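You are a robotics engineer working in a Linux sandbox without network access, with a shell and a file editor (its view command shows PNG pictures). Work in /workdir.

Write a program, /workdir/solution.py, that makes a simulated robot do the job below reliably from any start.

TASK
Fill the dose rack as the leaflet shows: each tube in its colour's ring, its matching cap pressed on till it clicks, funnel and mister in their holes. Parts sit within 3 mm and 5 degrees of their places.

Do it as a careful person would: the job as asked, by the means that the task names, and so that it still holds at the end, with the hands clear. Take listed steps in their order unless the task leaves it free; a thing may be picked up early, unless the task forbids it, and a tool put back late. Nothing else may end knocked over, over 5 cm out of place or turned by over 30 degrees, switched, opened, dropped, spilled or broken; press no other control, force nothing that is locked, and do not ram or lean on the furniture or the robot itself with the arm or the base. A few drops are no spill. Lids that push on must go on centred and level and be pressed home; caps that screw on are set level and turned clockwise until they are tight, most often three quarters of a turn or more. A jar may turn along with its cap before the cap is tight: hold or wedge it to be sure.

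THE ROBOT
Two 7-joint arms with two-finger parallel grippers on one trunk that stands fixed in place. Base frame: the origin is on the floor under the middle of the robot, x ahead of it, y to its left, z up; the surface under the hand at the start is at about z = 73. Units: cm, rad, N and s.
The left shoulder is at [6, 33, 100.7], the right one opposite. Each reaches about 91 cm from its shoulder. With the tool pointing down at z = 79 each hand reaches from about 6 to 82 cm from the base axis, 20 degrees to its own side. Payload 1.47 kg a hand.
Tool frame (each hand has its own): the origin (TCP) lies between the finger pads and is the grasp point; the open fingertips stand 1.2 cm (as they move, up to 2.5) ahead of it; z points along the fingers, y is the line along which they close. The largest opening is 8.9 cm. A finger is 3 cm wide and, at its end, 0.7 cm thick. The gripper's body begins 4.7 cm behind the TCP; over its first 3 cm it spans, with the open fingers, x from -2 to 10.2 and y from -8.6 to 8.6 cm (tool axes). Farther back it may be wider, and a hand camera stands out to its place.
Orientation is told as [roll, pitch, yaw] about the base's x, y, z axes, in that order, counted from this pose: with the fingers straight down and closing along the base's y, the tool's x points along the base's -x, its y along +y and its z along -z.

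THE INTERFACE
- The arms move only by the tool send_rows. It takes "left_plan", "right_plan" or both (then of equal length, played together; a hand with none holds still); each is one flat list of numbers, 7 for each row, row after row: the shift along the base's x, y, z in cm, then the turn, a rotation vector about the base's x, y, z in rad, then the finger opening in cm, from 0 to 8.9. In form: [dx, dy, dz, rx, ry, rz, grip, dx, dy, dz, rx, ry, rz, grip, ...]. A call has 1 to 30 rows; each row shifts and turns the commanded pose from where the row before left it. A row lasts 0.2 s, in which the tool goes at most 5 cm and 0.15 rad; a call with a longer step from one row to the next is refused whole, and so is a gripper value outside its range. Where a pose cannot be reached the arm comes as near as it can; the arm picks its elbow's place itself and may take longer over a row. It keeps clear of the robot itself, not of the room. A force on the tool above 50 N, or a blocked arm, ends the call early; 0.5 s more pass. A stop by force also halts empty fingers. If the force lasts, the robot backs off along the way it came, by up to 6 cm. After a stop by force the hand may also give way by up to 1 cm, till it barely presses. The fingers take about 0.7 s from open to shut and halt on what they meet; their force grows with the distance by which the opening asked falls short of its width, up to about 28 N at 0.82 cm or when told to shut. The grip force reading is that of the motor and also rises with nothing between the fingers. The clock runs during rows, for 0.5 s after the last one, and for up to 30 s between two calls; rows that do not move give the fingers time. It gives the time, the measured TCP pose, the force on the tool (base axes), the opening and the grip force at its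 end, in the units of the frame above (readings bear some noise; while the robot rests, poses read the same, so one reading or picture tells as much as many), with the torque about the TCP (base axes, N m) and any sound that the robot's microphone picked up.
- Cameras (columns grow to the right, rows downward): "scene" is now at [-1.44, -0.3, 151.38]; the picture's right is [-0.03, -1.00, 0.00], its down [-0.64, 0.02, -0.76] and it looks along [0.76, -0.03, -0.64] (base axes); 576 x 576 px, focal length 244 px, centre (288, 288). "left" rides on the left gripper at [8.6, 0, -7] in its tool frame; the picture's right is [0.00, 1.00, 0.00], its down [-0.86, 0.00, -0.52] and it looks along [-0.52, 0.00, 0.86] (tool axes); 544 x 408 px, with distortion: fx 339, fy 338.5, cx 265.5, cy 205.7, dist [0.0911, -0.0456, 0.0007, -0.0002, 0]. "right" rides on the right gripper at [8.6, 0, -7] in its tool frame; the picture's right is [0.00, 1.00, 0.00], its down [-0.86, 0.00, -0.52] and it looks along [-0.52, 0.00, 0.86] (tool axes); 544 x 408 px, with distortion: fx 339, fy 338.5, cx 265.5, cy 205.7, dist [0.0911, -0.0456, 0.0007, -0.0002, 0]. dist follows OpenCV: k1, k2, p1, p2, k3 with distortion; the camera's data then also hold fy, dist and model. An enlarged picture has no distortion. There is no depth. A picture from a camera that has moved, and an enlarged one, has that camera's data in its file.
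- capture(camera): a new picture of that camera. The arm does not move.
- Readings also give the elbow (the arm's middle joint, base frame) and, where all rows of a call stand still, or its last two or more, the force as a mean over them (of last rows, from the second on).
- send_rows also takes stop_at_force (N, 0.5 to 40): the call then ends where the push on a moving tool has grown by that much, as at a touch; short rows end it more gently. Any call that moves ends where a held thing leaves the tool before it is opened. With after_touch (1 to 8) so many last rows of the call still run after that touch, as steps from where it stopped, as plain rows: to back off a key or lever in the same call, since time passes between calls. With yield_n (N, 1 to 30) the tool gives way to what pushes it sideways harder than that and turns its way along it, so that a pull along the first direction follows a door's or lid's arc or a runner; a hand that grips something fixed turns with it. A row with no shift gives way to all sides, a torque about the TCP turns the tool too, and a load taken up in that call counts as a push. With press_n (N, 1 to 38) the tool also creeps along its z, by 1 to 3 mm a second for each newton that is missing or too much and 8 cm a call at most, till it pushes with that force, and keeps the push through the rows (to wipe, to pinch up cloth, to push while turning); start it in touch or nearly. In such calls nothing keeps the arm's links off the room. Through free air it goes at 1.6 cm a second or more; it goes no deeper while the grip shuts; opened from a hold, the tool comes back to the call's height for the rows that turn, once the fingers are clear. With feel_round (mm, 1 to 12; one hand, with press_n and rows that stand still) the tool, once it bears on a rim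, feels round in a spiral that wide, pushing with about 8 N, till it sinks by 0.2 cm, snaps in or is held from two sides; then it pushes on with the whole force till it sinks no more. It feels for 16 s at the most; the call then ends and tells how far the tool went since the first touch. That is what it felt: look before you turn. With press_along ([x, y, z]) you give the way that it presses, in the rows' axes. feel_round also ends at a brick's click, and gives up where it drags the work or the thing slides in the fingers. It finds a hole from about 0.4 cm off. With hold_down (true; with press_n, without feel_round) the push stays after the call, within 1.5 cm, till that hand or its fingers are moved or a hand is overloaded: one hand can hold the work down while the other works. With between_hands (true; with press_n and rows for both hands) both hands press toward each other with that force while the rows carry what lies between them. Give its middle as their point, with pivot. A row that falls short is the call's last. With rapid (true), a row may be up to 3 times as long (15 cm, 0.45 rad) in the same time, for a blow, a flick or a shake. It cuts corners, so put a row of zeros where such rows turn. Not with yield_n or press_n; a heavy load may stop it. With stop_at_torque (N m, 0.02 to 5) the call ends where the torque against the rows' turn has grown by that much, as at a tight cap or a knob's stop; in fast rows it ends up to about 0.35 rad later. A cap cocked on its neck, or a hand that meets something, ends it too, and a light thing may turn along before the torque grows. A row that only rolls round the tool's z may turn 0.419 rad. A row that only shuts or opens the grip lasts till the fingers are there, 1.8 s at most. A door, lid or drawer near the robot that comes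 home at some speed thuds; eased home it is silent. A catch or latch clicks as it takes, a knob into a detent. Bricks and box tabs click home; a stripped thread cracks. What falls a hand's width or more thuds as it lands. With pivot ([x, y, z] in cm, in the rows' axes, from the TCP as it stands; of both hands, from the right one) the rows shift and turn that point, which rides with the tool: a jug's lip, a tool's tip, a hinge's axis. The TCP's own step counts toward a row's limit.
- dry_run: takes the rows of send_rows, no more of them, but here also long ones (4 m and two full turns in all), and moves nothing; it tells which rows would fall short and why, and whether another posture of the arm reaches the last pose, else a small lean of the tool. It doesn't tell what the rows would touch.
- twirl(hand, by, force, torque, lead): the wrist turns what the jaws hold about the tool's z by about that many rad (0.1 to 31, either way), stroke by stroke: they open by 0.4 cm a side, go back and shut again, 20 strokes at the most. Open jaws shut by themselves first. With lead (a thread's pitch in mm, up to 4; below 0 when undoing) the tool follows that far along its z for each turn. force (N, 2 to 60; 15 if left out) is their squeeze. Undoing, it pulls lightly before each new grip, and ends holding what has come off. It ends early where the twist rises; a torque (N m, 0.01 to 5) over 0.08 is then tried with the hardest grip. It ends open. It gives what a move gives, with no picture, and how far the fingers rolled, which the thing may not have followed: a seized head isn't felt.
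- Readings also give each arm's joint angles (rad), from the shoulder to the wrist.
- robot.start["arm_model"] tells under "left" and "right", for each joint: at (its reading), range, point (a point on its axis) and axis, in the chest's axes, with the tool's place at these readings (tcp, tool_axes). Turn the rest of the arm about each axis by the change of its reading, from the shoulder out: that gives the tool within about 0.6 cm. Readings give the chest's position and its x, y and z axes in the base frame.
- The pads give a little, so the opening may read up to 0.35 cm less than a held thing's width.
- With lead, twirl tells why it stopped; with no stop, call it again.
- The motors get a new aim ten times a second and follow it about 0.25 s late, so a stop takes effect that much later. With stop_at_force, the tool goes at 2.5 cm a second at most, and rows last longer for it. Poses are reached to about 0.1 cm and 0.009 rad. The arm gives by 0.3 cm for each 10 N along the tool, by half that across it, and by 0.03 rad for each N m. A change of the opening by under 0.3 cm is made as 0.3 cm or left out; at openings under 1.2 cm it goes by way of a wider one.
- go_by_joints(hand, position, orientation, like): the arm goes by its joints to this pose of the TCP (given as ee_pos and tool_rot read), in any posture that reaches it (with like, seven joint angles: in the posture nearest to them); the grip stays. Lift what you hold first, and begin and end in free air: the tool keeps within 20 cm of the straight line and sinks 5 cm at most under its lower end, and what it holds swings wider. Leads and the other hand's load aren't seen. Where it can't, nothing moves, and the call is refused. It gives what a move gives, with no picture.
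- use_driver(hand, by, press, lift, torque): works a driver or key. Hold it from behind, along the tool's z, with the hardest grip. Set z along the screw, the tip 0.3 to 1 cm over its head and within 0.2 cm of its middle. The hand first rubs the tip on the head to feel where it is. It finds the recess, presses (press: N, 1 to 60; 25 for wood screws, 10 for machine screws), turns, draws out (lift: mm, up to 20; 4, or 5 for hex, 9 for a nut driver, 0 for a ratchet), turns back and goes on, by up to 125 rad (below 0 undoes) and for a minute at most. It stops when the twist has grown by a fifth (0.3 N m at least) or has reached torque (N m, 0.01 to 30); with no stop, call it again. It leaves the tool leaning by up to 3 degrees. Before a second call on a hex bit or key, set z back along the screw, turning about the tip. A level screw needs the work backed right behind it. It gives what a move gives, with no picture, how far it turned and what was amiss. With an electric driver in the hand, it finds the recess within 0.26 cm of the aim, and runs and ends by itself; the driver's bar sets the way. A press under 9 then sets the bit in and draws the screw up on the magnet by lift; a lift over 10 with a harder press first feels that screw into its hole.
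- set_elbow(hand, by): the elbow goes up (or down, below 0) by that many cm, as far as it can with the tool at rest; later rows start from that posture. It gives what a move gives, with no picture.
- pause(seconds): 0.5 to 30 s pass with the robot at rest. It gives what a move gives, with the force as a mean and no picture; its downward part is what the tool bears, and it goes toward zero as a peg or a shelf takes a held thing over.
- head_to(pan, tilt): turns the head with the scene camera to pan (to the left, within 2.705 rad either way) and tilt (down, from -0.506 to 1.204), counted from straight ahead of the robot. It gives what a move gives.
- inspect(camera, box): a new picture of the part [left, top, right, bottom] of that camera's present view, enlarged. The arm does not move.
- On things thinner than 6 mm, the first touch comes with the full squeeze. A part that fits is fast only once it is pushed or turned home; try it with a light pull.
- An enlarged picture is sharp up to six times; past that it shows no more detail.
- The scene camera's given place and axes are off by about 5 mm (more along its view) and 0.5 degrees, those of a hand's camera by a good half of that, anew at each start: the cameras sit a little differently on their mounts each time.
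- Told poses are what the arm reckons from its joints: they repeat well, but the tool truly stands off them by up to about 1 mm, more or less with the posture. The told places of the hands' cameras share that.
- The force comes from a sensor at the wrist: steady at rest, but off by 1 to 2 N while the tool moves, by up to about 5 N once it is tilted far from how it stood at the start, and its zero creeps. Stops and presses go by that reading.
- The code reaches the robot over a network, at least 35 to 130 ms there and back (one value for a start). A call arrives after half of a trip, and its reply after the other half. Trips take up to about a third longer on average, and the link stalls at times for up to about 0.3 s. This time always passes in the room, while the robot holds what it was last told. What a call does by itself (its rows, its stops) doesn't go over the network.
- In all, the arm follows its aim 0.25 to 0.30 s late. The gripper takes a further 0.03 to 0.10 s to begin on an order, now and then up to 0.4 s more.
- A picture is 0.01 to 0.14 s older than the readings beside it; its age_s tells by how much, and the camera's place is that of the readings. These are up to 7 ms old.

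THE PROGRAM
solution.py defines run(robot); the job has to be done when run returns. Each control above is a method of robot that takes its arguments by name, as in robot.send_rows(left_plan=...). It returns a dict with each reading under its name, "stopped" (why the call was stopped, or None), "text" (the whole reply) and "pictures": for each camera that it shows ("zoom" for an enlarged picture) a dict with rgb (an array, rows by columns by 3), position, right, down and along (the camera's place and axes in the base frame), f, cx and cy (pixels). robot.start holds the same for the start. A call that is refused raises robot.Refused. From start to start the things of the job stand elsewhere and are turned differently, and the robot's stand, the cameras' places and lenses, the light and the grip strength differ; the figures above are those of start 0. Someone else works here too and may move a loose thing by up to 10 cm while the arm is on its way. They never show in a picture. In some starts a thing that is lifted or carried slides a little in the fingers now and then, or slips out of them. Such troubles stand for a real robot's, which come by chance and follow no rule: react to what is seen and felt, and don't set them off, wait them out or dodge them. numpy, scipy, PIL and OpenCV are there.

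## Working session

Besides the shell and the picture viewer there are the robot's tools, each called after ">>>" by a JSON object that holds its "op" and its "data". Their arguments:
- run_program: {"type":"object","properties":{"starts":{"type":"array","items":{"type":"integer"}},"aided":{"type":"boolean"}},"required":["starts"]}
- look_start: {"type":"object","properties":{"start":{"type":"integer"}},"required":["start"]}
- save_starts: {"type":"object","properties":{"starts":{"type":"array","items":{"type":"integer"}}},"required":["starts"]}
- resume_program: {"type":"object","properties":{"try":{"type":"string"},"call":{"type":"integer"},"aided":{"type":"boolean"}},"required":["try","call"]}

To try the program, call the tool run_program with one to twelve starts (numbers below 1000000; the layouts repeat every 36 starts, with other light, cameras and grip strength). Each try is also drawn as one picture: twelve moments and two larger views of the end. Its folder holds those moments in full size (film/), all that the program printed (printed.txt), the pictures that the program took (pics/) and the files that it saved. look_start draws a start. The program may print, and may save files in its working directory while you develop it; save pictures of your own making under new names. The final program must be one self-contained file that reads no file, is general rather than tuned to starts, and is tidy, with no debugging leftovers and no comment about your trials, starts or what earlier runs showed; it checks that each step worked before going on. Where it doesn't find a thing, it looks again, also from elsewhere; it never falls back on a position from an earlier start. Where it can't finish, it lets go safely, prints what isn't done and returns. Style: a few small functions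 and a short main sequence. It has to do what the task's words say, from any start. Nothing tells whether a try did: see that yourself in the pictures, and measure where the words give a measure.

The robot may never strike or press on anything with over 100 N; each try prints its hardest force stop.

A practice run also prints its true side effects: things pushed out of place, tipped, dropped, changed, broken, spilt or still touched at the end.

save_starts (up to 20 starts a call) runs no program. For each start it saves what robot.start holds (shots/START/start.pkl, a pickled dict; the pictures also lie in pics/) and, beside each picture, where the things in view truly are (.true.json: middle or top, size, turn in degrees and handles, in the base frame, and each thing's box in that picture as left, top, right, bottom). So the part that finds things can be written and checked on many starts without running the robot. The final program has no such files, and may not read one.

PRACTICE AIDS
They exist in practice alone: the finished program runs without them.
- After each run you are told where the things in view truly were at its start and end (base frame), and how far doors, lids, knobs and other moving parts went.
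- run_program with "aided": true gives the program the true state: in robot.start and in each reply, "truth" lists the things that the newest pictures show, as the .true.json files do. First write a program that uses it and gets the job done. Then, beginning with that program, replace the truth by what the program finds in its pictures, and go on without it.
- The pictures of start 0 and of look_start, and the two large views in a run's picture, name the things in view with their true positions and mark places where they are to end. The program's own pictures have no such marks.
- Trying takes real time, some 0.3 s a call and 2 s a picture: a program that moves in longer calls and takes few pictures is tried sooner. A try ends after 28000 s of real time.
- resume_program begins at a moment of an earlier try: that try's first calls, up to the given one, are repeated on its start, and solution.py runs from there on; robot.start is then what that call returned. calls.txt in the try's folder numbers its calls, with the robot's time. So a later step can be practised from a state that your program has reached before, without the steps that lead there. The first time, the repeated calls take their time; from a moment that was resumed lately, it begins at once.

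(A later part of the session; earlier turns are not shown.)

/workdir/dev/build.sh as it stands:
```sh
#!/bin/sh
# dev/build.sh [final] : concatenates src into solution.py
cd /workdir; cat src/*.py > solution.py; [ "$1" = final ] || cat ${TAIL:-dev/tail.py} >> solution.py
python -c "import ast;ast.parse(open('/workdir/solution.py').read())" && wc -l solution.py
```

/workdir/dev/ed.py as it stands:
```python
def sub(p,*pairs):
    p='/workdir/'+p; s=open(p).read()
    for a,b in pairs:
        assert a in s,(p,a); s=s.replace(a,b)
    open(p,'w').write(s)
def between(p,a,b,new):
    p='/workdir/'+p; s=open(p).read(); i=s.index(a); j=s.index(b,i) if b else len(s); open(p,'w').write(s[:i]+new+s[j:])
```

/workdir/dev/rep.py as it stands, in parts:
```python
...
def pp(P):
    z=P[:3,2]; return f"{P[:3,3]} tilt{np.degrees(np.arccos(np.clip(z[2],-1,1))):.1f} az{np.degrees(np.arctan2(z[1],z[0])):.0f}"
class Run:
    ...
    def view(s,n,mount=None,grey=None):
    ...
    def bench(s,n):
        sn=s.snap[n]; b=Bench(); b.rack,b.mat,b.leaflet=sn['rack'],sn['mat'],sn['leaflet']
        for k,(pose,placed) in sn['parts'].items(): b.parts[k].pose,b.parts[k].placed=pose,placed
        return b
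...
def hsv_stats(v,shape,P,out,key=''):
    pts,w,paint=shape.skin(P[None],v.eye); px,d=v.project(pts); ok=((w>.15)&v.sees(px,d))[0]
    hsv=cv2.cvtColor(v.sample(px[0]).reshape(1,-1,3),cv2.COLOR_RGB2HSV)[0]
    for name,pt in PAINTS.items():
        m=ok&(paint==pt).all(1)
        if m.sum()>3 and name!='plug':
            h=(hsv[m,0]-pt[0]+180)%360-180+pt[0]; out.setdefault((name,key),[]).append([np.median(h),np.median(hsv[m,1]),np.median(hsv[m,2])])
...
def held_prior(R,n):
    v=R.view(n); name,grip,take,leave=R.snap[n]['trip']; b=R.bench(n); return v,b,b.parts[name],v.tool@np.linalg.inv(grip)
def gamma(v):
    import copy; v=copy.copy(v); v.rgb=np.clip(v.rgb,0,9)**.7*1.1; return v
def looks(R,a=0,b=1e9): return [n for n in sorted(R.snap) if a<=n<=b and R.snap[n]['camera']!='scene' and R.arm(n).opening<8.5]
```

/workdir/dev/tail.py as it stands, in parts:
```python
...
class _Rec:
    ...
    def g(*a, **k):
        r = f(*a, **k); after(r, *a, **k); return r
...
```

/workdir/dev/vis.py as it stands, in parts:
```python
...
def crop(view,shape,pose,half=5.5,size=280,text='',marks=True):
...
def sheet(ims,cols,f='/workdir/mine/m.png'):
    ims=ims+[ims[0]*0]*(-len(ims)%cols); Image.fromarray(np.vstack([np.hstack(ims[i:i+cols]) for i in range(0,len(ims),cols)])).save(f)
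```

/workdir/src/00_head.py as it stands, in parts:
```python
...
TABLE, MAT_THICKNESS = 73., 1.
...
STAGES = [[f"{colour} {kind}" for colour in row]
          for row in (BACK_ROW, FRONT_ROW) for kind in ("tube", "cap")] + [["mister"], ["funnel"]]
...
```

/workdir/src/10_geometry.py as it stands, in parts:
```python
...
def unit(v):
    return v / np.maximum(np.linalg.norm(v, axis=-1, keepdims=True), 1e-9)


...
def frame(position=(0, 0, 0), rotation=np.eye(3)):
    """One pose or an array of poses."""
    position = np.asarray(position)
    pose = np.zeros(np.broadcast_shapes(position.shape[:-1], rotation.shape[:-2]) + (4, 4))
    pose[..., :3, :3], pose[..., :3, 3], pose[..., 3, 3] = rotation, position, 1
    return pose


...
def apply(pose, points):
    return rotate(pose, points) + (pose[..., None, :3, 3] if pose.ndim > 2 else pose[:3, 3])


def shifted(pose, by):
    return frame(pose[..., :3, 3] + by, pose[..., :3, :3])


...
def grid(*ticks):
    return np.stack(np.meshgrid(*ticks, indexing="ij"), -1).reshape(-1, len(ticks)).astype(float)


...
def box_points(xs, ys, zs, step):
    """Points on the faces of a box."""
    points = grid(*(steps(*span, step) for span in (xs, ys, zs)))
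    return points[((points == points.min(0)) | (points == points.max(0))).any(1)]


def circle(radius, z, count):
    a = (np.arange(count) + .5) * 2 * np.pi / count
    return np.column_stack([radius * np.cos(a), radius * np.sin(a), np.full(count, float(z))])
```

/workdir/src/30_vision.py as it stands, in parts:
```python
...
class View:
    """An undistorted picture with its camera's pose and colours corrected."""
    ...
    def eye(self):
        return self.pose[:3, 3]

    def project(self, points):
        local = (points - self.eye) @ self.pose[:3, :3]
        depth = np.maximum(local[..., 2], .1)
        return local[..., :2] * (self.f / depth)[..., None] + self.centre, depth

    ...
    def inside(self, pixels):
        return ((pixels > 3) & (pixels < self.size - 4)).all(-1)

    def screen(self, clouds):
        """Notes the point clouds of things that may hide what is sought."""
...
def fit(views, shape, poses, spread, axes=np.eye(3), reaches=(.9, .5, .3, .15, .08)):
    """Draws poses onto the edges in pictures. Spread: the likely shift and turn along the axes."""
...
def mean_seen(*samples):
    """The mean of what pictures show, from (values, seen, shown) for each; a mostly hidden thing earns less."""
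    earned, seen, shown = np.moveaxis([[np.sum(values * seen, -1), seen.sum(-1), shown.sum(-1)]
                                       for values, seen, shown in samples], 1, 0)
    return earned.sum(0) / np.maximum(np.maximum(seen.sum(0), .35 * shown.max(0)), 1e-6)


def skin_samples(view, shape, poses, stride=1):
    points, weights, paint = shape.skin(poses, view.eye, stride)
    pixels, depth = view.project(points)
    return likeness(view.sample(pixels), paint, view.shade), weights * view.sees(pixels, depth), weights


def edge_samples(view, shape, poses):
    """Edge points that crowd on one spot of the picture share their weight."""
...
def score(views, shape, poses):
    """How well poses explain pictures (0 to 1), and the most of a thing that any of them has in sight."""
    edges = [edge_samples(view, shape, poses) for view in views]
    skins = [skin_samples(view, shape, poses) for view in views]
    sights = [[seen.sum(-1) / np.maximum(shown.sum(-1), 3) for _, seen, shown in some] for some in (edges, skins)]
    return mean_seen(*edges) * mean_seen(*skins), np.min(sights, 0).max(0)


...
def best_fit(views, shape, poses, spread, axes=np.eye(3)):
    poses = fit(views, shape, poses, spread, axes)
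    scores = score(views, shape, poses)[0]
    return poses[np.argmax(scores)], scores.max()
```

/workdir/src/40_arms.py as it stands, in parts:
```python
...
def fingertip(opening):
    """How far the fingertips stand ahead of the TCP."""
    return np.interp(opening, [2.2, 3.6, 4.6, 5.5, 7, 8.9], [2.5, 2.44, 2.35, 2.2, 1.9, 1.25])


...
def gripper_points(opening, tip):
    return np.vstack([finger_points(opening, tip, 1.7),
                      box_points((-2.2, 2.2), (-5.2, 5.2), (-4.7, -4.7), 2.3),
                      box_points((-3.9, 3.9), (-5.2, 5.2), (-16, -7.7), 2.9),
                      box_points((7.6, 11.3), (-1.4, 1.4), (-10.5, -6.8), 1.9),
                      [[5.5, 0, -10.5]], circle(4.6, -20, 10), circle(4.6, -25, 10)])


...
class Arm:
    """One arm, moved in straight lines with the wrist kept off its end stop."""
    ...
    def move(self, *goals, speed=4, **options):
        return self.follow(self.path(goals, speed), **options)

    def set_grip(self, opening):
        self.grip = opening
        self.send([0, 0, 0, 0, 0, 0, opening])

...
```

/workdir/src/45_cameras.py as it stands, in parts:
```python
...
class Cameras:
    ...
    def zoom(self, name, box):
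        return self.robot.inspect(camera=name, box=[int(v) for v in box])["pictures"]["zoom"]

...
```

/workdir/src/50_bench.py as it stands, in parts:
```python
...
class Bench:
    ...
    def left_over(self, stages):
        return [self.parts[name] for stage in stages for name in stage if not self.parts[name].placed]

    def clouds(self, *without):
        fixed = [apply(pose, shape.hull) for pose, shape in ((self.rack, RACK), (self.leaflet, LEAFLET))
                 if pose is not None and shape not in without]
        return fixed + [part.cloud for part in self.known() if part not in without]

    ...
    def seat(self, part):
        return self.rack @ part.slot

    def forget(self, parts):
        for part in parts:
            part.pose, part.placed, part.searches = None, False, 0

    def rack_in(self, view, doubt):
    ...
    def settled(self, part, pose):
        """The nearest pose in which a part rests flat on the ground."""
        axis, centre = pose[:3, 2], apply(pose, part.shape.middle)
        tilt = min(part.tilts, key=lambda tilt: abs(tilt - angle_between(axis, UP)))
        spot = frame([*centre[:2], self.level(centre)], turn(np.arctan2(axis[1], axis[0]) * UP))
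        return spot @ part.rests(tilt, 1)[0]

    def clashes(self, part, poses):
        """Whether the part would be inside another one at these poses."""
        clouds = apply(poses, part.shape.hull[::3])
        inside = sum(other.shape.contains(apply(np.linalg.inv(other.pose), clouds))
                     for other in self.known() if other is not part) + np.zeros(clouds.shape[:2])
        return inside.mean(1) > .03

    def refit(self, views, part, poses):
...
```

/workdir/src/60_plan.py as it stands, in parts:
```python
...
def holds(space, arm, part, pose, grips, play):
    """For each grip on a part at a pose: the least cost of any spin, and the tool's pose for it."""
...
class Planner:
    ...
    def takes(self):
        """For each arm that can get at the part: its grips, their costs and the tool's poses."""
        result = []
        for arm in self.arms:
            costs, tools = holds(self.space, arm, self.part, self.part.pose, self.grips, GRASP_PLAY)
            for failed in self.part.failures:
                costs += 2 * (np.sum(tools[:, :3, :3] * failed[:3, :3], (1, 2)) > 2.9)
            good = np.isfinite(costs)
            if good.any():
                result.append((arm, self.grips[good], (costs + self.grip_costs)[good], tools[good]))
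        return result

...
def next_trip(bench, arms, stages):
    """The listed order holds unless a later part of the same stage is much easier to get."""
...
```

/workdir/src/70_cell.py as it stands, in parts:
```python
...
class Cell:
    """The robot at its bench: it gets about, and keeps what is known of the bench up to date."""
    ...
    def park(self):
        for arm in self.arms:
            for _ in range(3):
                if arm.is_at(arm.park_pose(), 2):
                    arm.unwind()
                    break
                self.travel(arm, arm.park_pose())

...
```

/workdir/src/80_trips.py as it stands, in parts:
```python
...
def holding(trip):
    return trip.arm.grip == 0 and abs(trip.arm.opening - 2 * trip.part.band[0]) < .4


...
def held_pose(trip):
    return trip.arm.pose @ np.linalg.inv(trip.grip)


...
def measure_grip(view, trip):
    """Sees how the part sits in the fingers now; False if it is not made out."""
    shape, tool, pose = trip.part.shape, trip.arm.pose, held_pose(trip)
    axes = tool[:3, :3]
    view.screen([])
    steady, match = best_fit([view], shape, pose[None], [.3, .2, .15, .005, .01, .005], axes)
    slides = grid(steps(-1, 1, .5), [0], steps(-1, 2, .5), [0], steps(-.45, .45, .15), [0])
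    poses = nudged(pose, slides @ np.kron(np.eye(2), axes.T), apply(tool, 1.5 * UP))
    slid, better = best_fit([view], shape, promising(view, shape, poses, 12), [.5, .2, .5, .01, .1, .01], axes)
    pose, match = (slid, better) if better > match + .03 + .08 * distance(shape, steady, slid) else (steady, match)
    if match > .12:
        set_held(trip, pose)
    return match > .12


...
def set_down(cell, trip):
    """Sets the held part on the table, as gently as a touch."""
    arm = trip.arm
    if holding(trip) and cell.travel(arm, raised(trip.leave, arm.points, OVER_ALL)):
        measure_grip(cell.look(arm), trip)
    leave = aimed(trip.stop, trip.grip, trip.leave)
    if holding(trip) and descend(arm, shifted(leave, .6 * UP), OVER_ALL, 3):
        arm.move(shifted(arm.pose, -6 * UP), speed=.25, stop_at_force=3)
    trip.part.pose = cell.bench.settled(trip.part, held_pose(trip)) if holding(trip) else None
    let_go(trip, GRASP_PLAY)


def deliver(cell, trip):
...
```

View /workdir/mine/m.png

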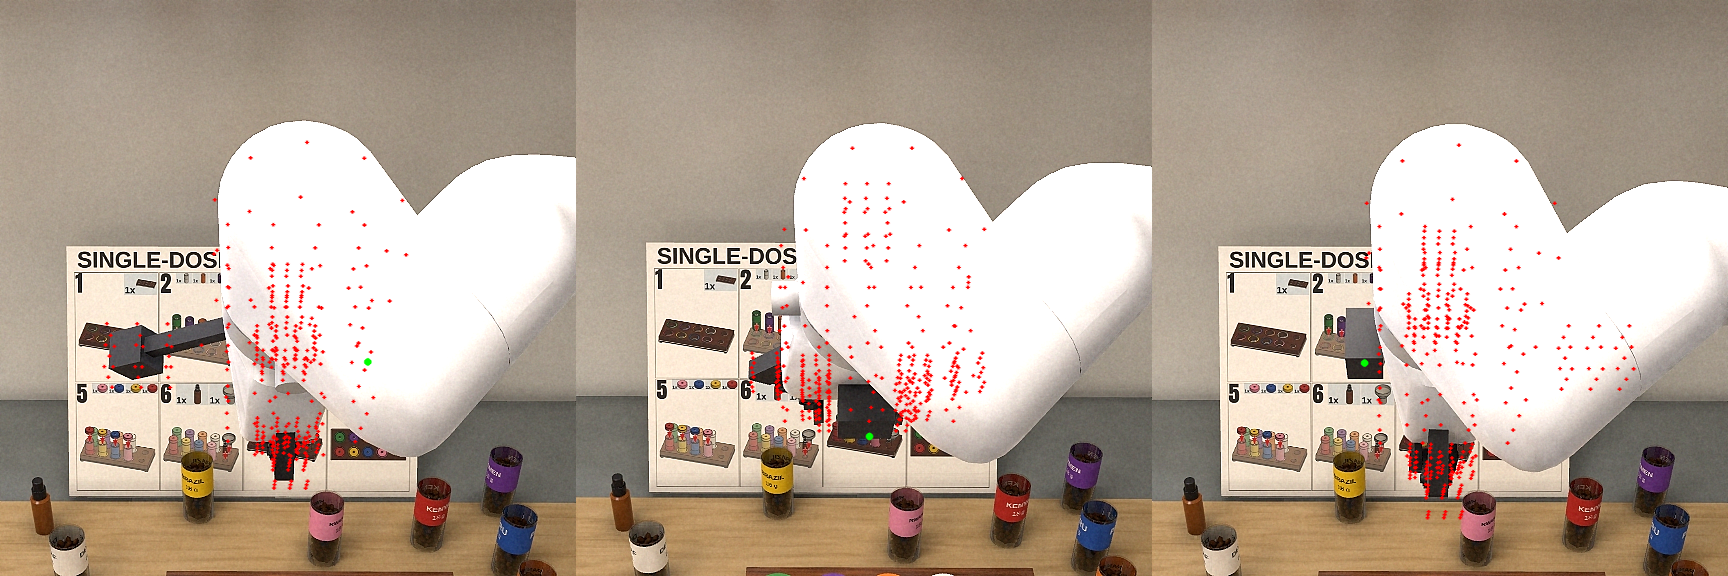

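```bash
cd /workdir && cat > /tmp/tail_g.py <<'E'

def run(robot):
    import pickle
    cell=Cell(robot); cell.park(); arm=cell.arms[1]; robot.head_to(pan=0,tilt=.6); out=[]
    at=np.array([45,8,116.]); sight=unit(np.array([-1.4,0,151.])-at-[0,-9,0]); z=unit(np.cross(sight,[1,0,1.])); z*=np.sign(z[1])
    for y,op in((sight,4.9),(np.cross(z,sight),4.9),(-np.cross(z,sight),8.9),(-sight,8.9)):
        arm.grip=op; goal=frame(at,np.column_stack([np.cross(y,z),y,z])); arm.move(goal); arm.set_grip(op)
        p=robot.capture(camera='scene')['pictures']['scene']; v=View('scene',p,np.eye(4),1.); c=v.project(apply(arm.pose,[0,0,-11.]))[0]
        zz=cell.cameras.zoom('scene',[c[0]-75,c[1]-75,c[0]+75,c[1]+75]); out.append((zz,arm.pose,arm.opening))
    pickle.dump(out,open('g.pkl','wb'))
E
TAIL=/tmp/tail_g.py dev/build.sh
```

```text
1615 solution.py
```

>>> {"op": "run_program", "data": {"starts": [0]}}

```text
start 0: the program ran to its end; ended at 43 s after 23 calls; force stops 0; side effects: none; picture: runs/017_start0/film.png
truly, at the start (base frame, cm): walnut dose rack middle [61.5, -7.5, 75.7], turned -90.0 degrees; red dose tube middle [75.4, -21.3, 78.2], turned -72.0 degrees; yellow dose tube middle [79.8, 4.7, 78.2], turned 69.0 degrees; blue dose tube middle [71.2, -29.6, 78.2], turned -8.0 degrees; pink dose tube middle [73.1, -9.5, 78.2], turned 144.0 degrees; green dose tube middle [70.5, 37.7, 77.2], turned 19.0 degrees; purple dose tube middle [80.8, -30.4, 78.2], turned 17.0 degrees; orange dose tube middle [63.2, -29.4, 78.2], turned 104.0 degrees; white dose tube middle [67.9, 17.5, 78.2], turned 9.0 degrees; bean funnel middle [63.1, -44.7, 76.8], turned -113.0 degrees; bean mister middle [77.2, 22.3, 77.8], turned -73.0 degrees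; red tube cap middle [50.5, 6.8, 75.0], turned -96.0 degrees; yellow tube cap middle [54.2, -29.0, 75.0], turned -90.0 degrees; blue tube cap middle [48.4, 21.9, 74.1], turned 37.0 degrees; pink tube cap middle [61.7, -36.5, 75.0], turned -90.0 degrees; green tube cap middle [47.4, -39.1, 74.0], turned 97.0 degrees
truly, at the end (base frame, cm): walnut dose rack middle [61.5, -7.5, 75.7], turned -90.0 degrees; red dose tube middle [75.4, -21.3, 78.2], turned -72.0 degrees; yellow dose tube middle [79.8, 4.7, 78.2], turned 69.0 degrees; blue dose tube middle [71.2, -29.6, 78.2], turned -8.0 degrees; pink dose tube middle [73.1, -9.5, 78.2], turned 144.0 degrees; green dose tube middle [70.5, 37.7, 77.2], turned 19.0 degrees; purple dose tube middle [80.8, -30.4, 78.2], turned 17.0 degrees; orange dose tube middle [63.2, -29.4, 78.2], turned 104.0 degrees; white dose tube middle [67.9, 17.5, 78.2], turned 9.0 degrees; bean mister middle [77.2, 22.3, 77.8], turned -73.0 degrees; red tube cap middle [50.5, 6.8, 75.0], turned -96.0 degrees; yellow tube cap middle [54.2, -29.0, 75.0], turned -90.0 degrees; blue tube cap middle [48.4, 21.9, 74.1], turned 37.0 degrees; pink tube cap middle [61.7, -36.5, 75.0], turned -90.0 degrees; green tube cap middle [47.4, -39.1, 74.0], turned 97.0 degrees; purple tube cap middle [61.3, 25.1, 75.0], turned -83.0 degrees
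```

```bash
cd /workdir && dev/build.sh; cat > /tmp/gv.py <<'E'
exec(open('/workdir/dev/rep.py').read())
ims=[]
for z,P,op in pickle.load(open('runs/017_start0/g.pkl','rb')):
    v=View('scene',z,np.eye(4),1.); im=np.clip((z['rgb']/255)**.7*255,0,255).astype(np.uint8); print(im.shape,apply(np.linalg.inv(P),v.eye))
    for p in v.project(apply(P,gripper_points(op,fingertip(op))))[0]: cv2.circle(im,tuple((p*16).astype(int)),14,(255,0,0),-1,cv2.LINE_AA,4)
    ims.append(im)
sheet(ims,2)
E
python /tmp/gv.py
```

```text
1684 solution.py
(576, 576, 3) [-0.91 58.61 -9.15]
(576, 576, 3) [58.64  1.34 -9.  ]
(576, 576, 3) [-58.49  -1.45  -8.97]
(576, 576, 3) [  0.91 -58.48  -8.8 ]
```

View /workdir/mine/m.png

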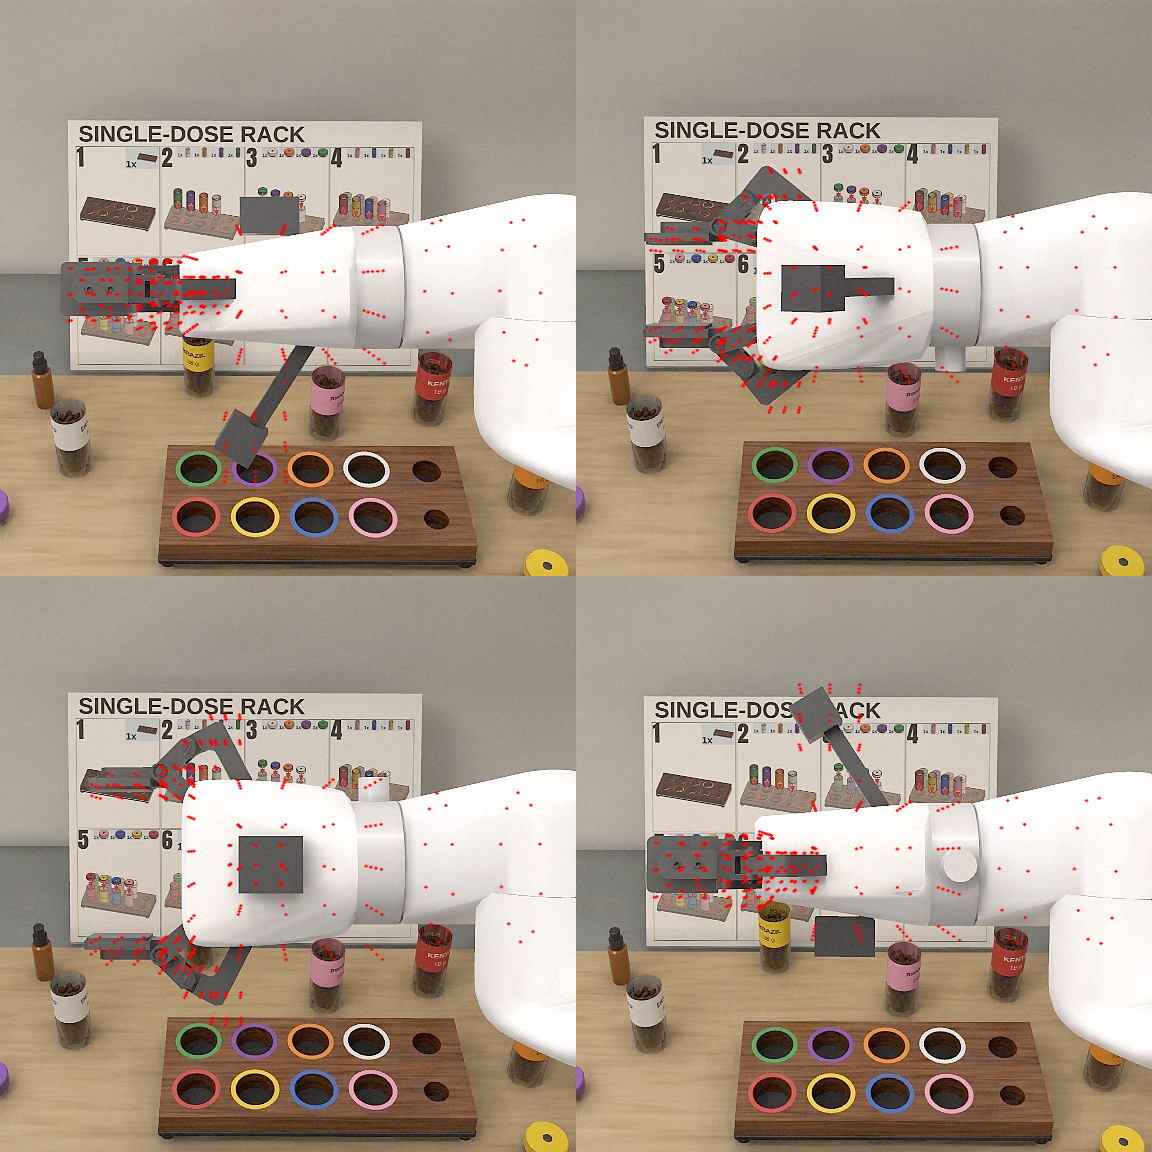

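```bash
cd /workdir && cat > /tmp/e.py <<'E'
exec(open('/workdir/dev/ed.py').read())
sub('src/40_arms.py',("""                      box_points((7.6, 11.3), (-1.4, 1.4), (-10.5, -6.8), 1.9),
""","""                      box_points((-5.7, -3.9), (-1.7, 1.7), (-11.7, -7.9), 1.9),
                      box_points((7.5, 11.2), (-1.4, 1.4), (-10, -6.5), 1.9),
"""))
E
python /tmp/e.py; cat > /tmp/a.py <<'E'
exec(open('/workdir/dev/rep.py').read())
ims=[]
for nm,n,name in(('015_start121',397,'blue cap'),('015_start121',405,'blue cap'),('015_start126',302,'blue cap')):
    R=Run(nm); v=R.view(n); b=R.bench(n); p=b.parts[name]; P0=p.pose; v.screen(b.clouds(p)+v.fingers)
    print(nm,'prior',pp(P0),score([v],p.shape,P0[None]))
    poses=fit([v],p.shape,shifted(P0,grid([-.7,0,.7],[-.7,0,.7],[0])),p.unrest); sc=score([v],p.shape,poses)[0]
    for P,s in zip(poses,sc): print('   ',pp(P),s.round(2),apply(P,p.shape.hull)[:,2].min().round(2))
    ims+=[crop(v,p.shape,P0,3.5,330,marks=False),crop(v,p.shape,P0,3.5,330),crop(v,p.shape,poses[np.argmax(sc)],3.5,330)]
sheet(ims,3)
E
python /tmp/a.py
```

```text
015_start121 prior [49.22 28.72 73.43] tilt23.1 az-178 (array([0.54]), array([1.]))
    [49.07 28.74 73.55] tilt26.0 az-180 0.69 72.86
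    [49.06 28.73 73.55] tilt25.8 az180 0.68 72.87
    [49.08 28.77 73.52] tilt25.8 az-178 0.7 72.84
    [49.06 28.75 73.56] tilt26.1 az-179 0.69 72.87
    [49.6  28.91 73.2 ] tilt31.4 az-170 0.75 72.4
    [49.06 28.75 73.57] tilt26.1 az-179 0.69 72.87
    [49.64 28.89 73.17] tilt31.5 az-171 0.73 72.36
    [49.6  28.92 73.21] tilt31.7 az-170 0.75 72.4
    [49.55 28.86 73.24] tilt30.9 az-173 0.74 72.44
015_start121 prior [49.6  28.92 73.21] tilt31.7 az-170 (array([0.07]), array([1.]))
    [48.97 28.48 73.46] tilt24.7 az180 0.71 72.8
    [48.96 28.48 73.44] tilt24.5 az-180 0.71 72.79
    [48.97 28.48 73.45] tilt24.4 az-180 0.71 72.8
    [48.96 28.48 73.44] tilt24.5 az-180 0.71 72.79
    [48.98 28.48 73.46] tilt24.7 az180 0.71 72.81
    [49.13 29.29 73.71] tilt34.1 az-146 0.35 72.84
    [49.69 28.55 73.32] tilt47.7 az-177 0.31 72.16
    [50.09 28.52 73.36] tilt57.8 az178 0.31 72.03
    [50.35 29.46 73.21] tilt39.7 az179 0.04 72.21
015_start126 prior [44.14 27.68 73.5 ] tilt25.9 az178 (array([0.4]), array([1.]))
    [43.88 27.84 73.62] tilt19.5 az179 0.6 73.09
    [44.29 27.88 73.39] tilt23.5 az-178 0.7 72.77
    [44.34 27.89 73.34] tilt23.4 az-178 0.69 72.72
    [44.23 27.77 73.48] tilt24.1 az175 0.69 72.84
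    [44.29 27.75 73.4 ] tilt23.8 az174 0.66 72.77
    [44.32 27.94 73.37] tilt23.7 az-174 0.67 72.74
    [45.06 27.75 73.11] tilt33.8 az176 0.75 72.24
    [45.09 27.85 73.08] tilt33.6 az-179 0.75 72.21
    [45.04 27.9  73.12] tilt33.6 az-177 0.75 72.25
```

View /workdir/mine/m.png

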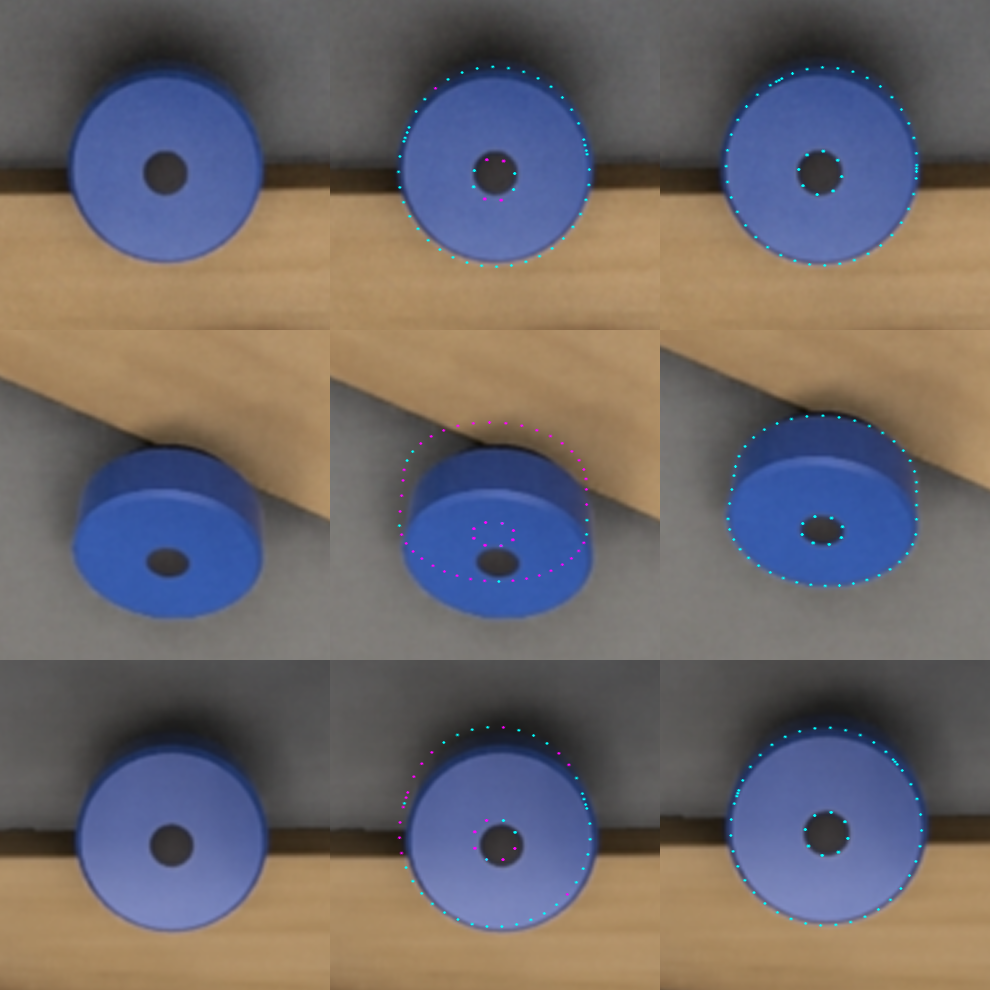

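```bash
cd /workdir && cat > /tmp/e.py <<'E'
exec(open('/workdir/dev/ed.py').read())
sub('src/50_bench.py',
('"""Whether the part would be inside another one at these poses."""','"""Whether the part would be inside another one, or in the table, at these poses."""'),
("        return inside.mean(1) > .03\n","        return (inside.mean(1) > .03) | (clouds[..., 2].min(1) < TABLE - .4)\n"),
("            part.pose, part.placed, part.searches = None, False, 0\n","            part.pose, part.placed, part.searches, part.failures = None, False, 0, []\n"))
sub('src/60_plan.py',
('''        """For each arm that can get at the part: its grips, their costs and the tool's poses."""
        result = []
        for arm in self.arms:
            costs, tools = holds(self.space, arm,''','''        """For each arm that can get at the part: its grips, their costs and the tool's poses.

        Grips that have failed count against their like, and two failures call for the widest margin.
        """
        result, space = [], copy(self.space)
        if len(self.part.failures) > 1:
            space.maps = [space.maps[-1]] * len(space.maps)
        for arm in self.arms:
            costs, tools = holds(space, arm,'''))
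E
python /tmp/e.py; cat > /tmp/g.py <<'E'
exec(open('/workdir/dev/rep.py').read())
Arm.can_follow=lambda s,g:True
R=Run('015_start121'); b=R.bench(96); arms=[R.arm(93,s) for s in('left','right')]
for k in range(12):
    t0=time.time(); t=next_trip(b,arms,STAGES[:1])
    if not t: break
    print(t.part.name,round(t.cost,1),t.rolls,t.arm.side,pp(t.take),t.stop is not None and pp(t.stop),round(time.time()-t0))
    t.part.placed=t.stop is None; t.part.pose=b.seat(t.part) if t.stop is None else t.stop
print(b.left_over(STAGES[:1]))
E
python /tmp/g.py;  grep -n "failures" src/*
```

```text
blue tube 3.0 False right [ 76.63 -27.49  82.25] tilt170.1 az8 [39.5 -4.5 73. ] tilt0.0 az0 11
orange tube 12.7 False right [ 85.12 -26.82  76.8 ] tilt153.9 az-14 [ 40.14 -23.1   74.78] tilt90.0 az150 4
orange tube 6.1 False left [ 33.65 -19.36  76.22] tilt130.0 az-30 [ 36.5 -21.   73. ] tilt0.0 az0 6
orange tube 0.4 False left [ 36.65 -20.94  81.27] tilt170.0 az-158 False 1
[]
src/35_parts.py:17:    failures: list = field(default_factory=list)
src/50_bench.py:89:            part.pose, part.placed, part.searches, part.failures = None, False, 0, []
src/60_plan.py:121:        Grips that have failed count against their like, and two failures call for the widest margin.
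src/60_plan.py:124:        if len(self.part.failures) > 1:
src/60_plan.py:128:            for failed in self.part.failures:
src/80_trips.py:196:                trip.part.failures.append(trip.take)
```

```bash
cd /workdir && cat > /tmp/e.py <<'E'
exec(open('/workdir/dev/ed.py').read())
sub('src/80_trips.py',("""    trip.part.pose = cell.bench.settled(trip.part, held_pose(trip)) if holding(trip) else None
""","""    trip.part.pose = cell.bench.settled(trip.part, held_pose(trip))
    if not holding(trip):
        cell.bench.forget([trip.part])
"""))
E
python /tmp/e.py; cat > /tmp/a.py <<'E'
exec(open('/workdir/dev/rep.py').read())
ims=[]
for nm,a,z in(('015_start110',172,182),('015_start124',306,314),('015_start112',398,406),('015_start115',395,403),('015_start115',161,169)):
    R=Run(nm)
    for n in looks(R,a,z)[:2]:
        v,b,p,P=held_prior(R,n); v.screen([]); P,sc=best_fit([v],p.shape,P[None],[.3,.2,.15,.005,.01,.005],v.tool[:3,:3])
        e=mean_seen(edge_samples(v,p.shape,P[None])); s=mean_seen(skin_samples(v,p.shape,P[None])); o={}; hsv_stats(v,p.shape,P,o); print(nm,n,p.name,sc.round(2),e,s,{k[0]:np.round(x,2).tolist() for k,x in o.items()})
        ims.append(crop(gamma(v),p.shape,P,4,250,marks=False)); ims.append(crop(v,p.shape,P,4,250))
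sheet(ims,4)
E
python /tmp/a.py
```

```text
015_start110 175 purple cap 0.16 [0.41] [0.38] {'purple': [[308.3299865722656, 0.18000000715255737, 0.7400000095367432]]}
015_start110 178 purple cap 0.15 [0.4] [0.39] {'purple': [[310.7799987792969, 0.18000000715255737, 0.7099999785423279]]}
015_start124 309 yellow cap 0.19 [0.39] [0.48] {'yellow': [[33.540000915527344, 0.5199999809265137, 0.7699999809265137]]}
015_start124 312 yellow cap 0.15 [0.33] [0.45] {'yellow': [[33.189998626708984, 0.5099999904632568, 0.7799999713897705]]}
015_start112 401 mister 0.49 [0.57] [0.87] {'amber': [[18.950000762939453, 0.7200000286102295, 0.5199999809265137]], 'black': [[15.84000015258789, 0.38999998569488525, 0.10000000149011612]]}
015_start112 404 mister 0.24 [0.37] [0.67] {'amber': [[15.520000457763672, 0.8500000238418579, 0.28999999165534973]], 'black': [[17.200000762939453, 0.41999998688697815, 0.07000000029802322]]}
015_start115 398 mister 0.5 [0.61] [0.83] {'amber': [[17.809999465942383, 0.7200000286102295, 0.5400000214576721]], 'black': [[21.360000610351562, 0.30000001192092896, 0.09000000357627869]]}
015_start115 401 mister 0.28 [0.42] [0.66] {'amber': [[16.139999389648438, 0.8500000238418579, 0.33000001311302185]], 'black': [[13.270000457763672, 0.4300000071525574, 0.07000000029802322]]}
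015_start115 164 orange cap 0.33 [0.5] [0.66] {'orange': [[17.40999984741211, 0.6399999856948853, 0.9100000262260437]]}
015_start115 167 orange cap 0.39 [0.55] [0.7] {'orange': [[17.8799991607666, 0.6499999761581421, 0.8999999761581421]]}
```

View /workdir/mine/m.png

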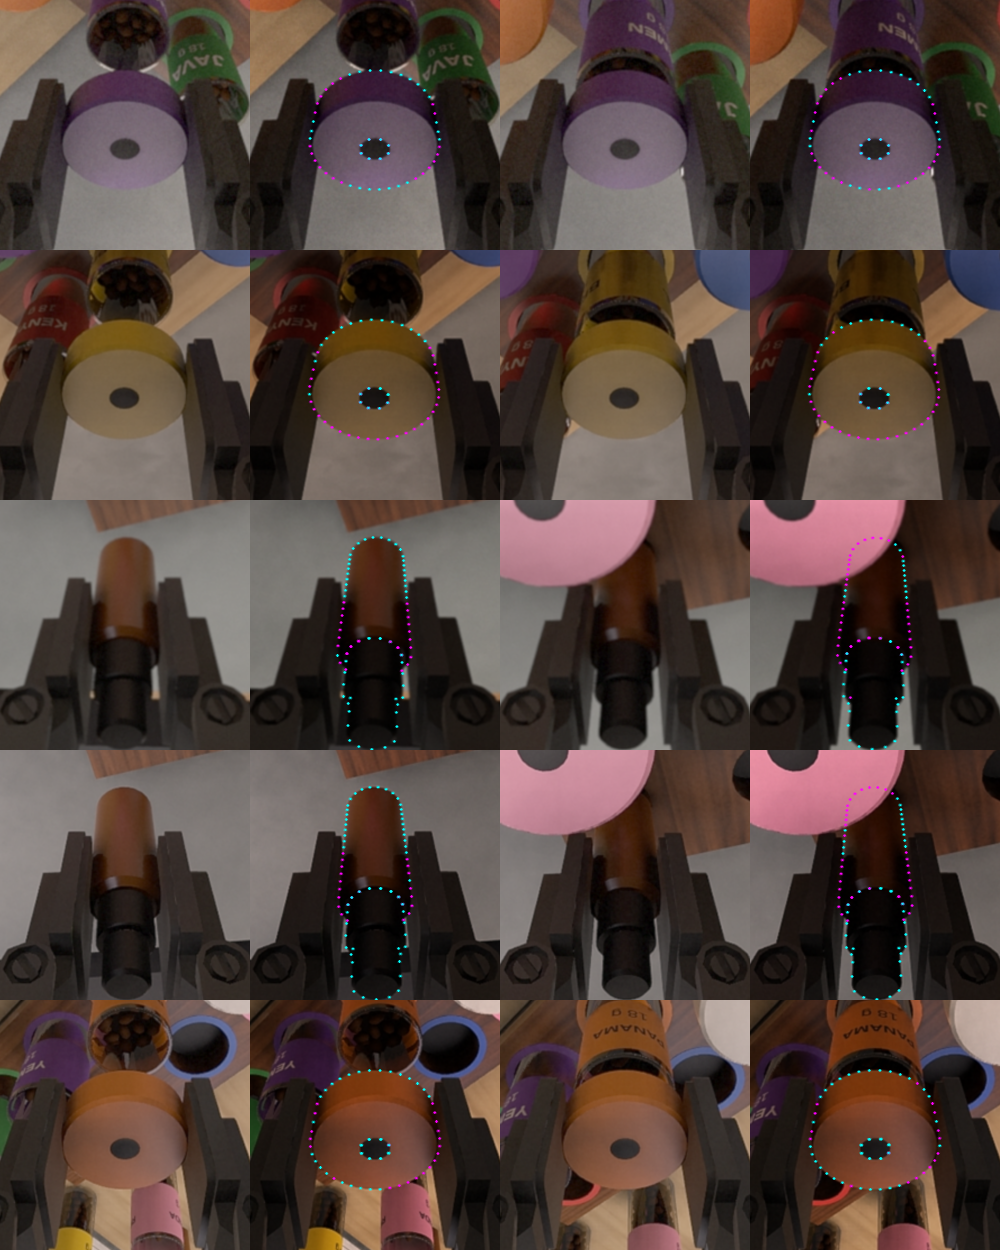

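```bash
cd /workdir && sed -i 's/match > \.12/match > .07/' src/80_trips.py && dev/build.sh
```

```text
1692 solution.py
```

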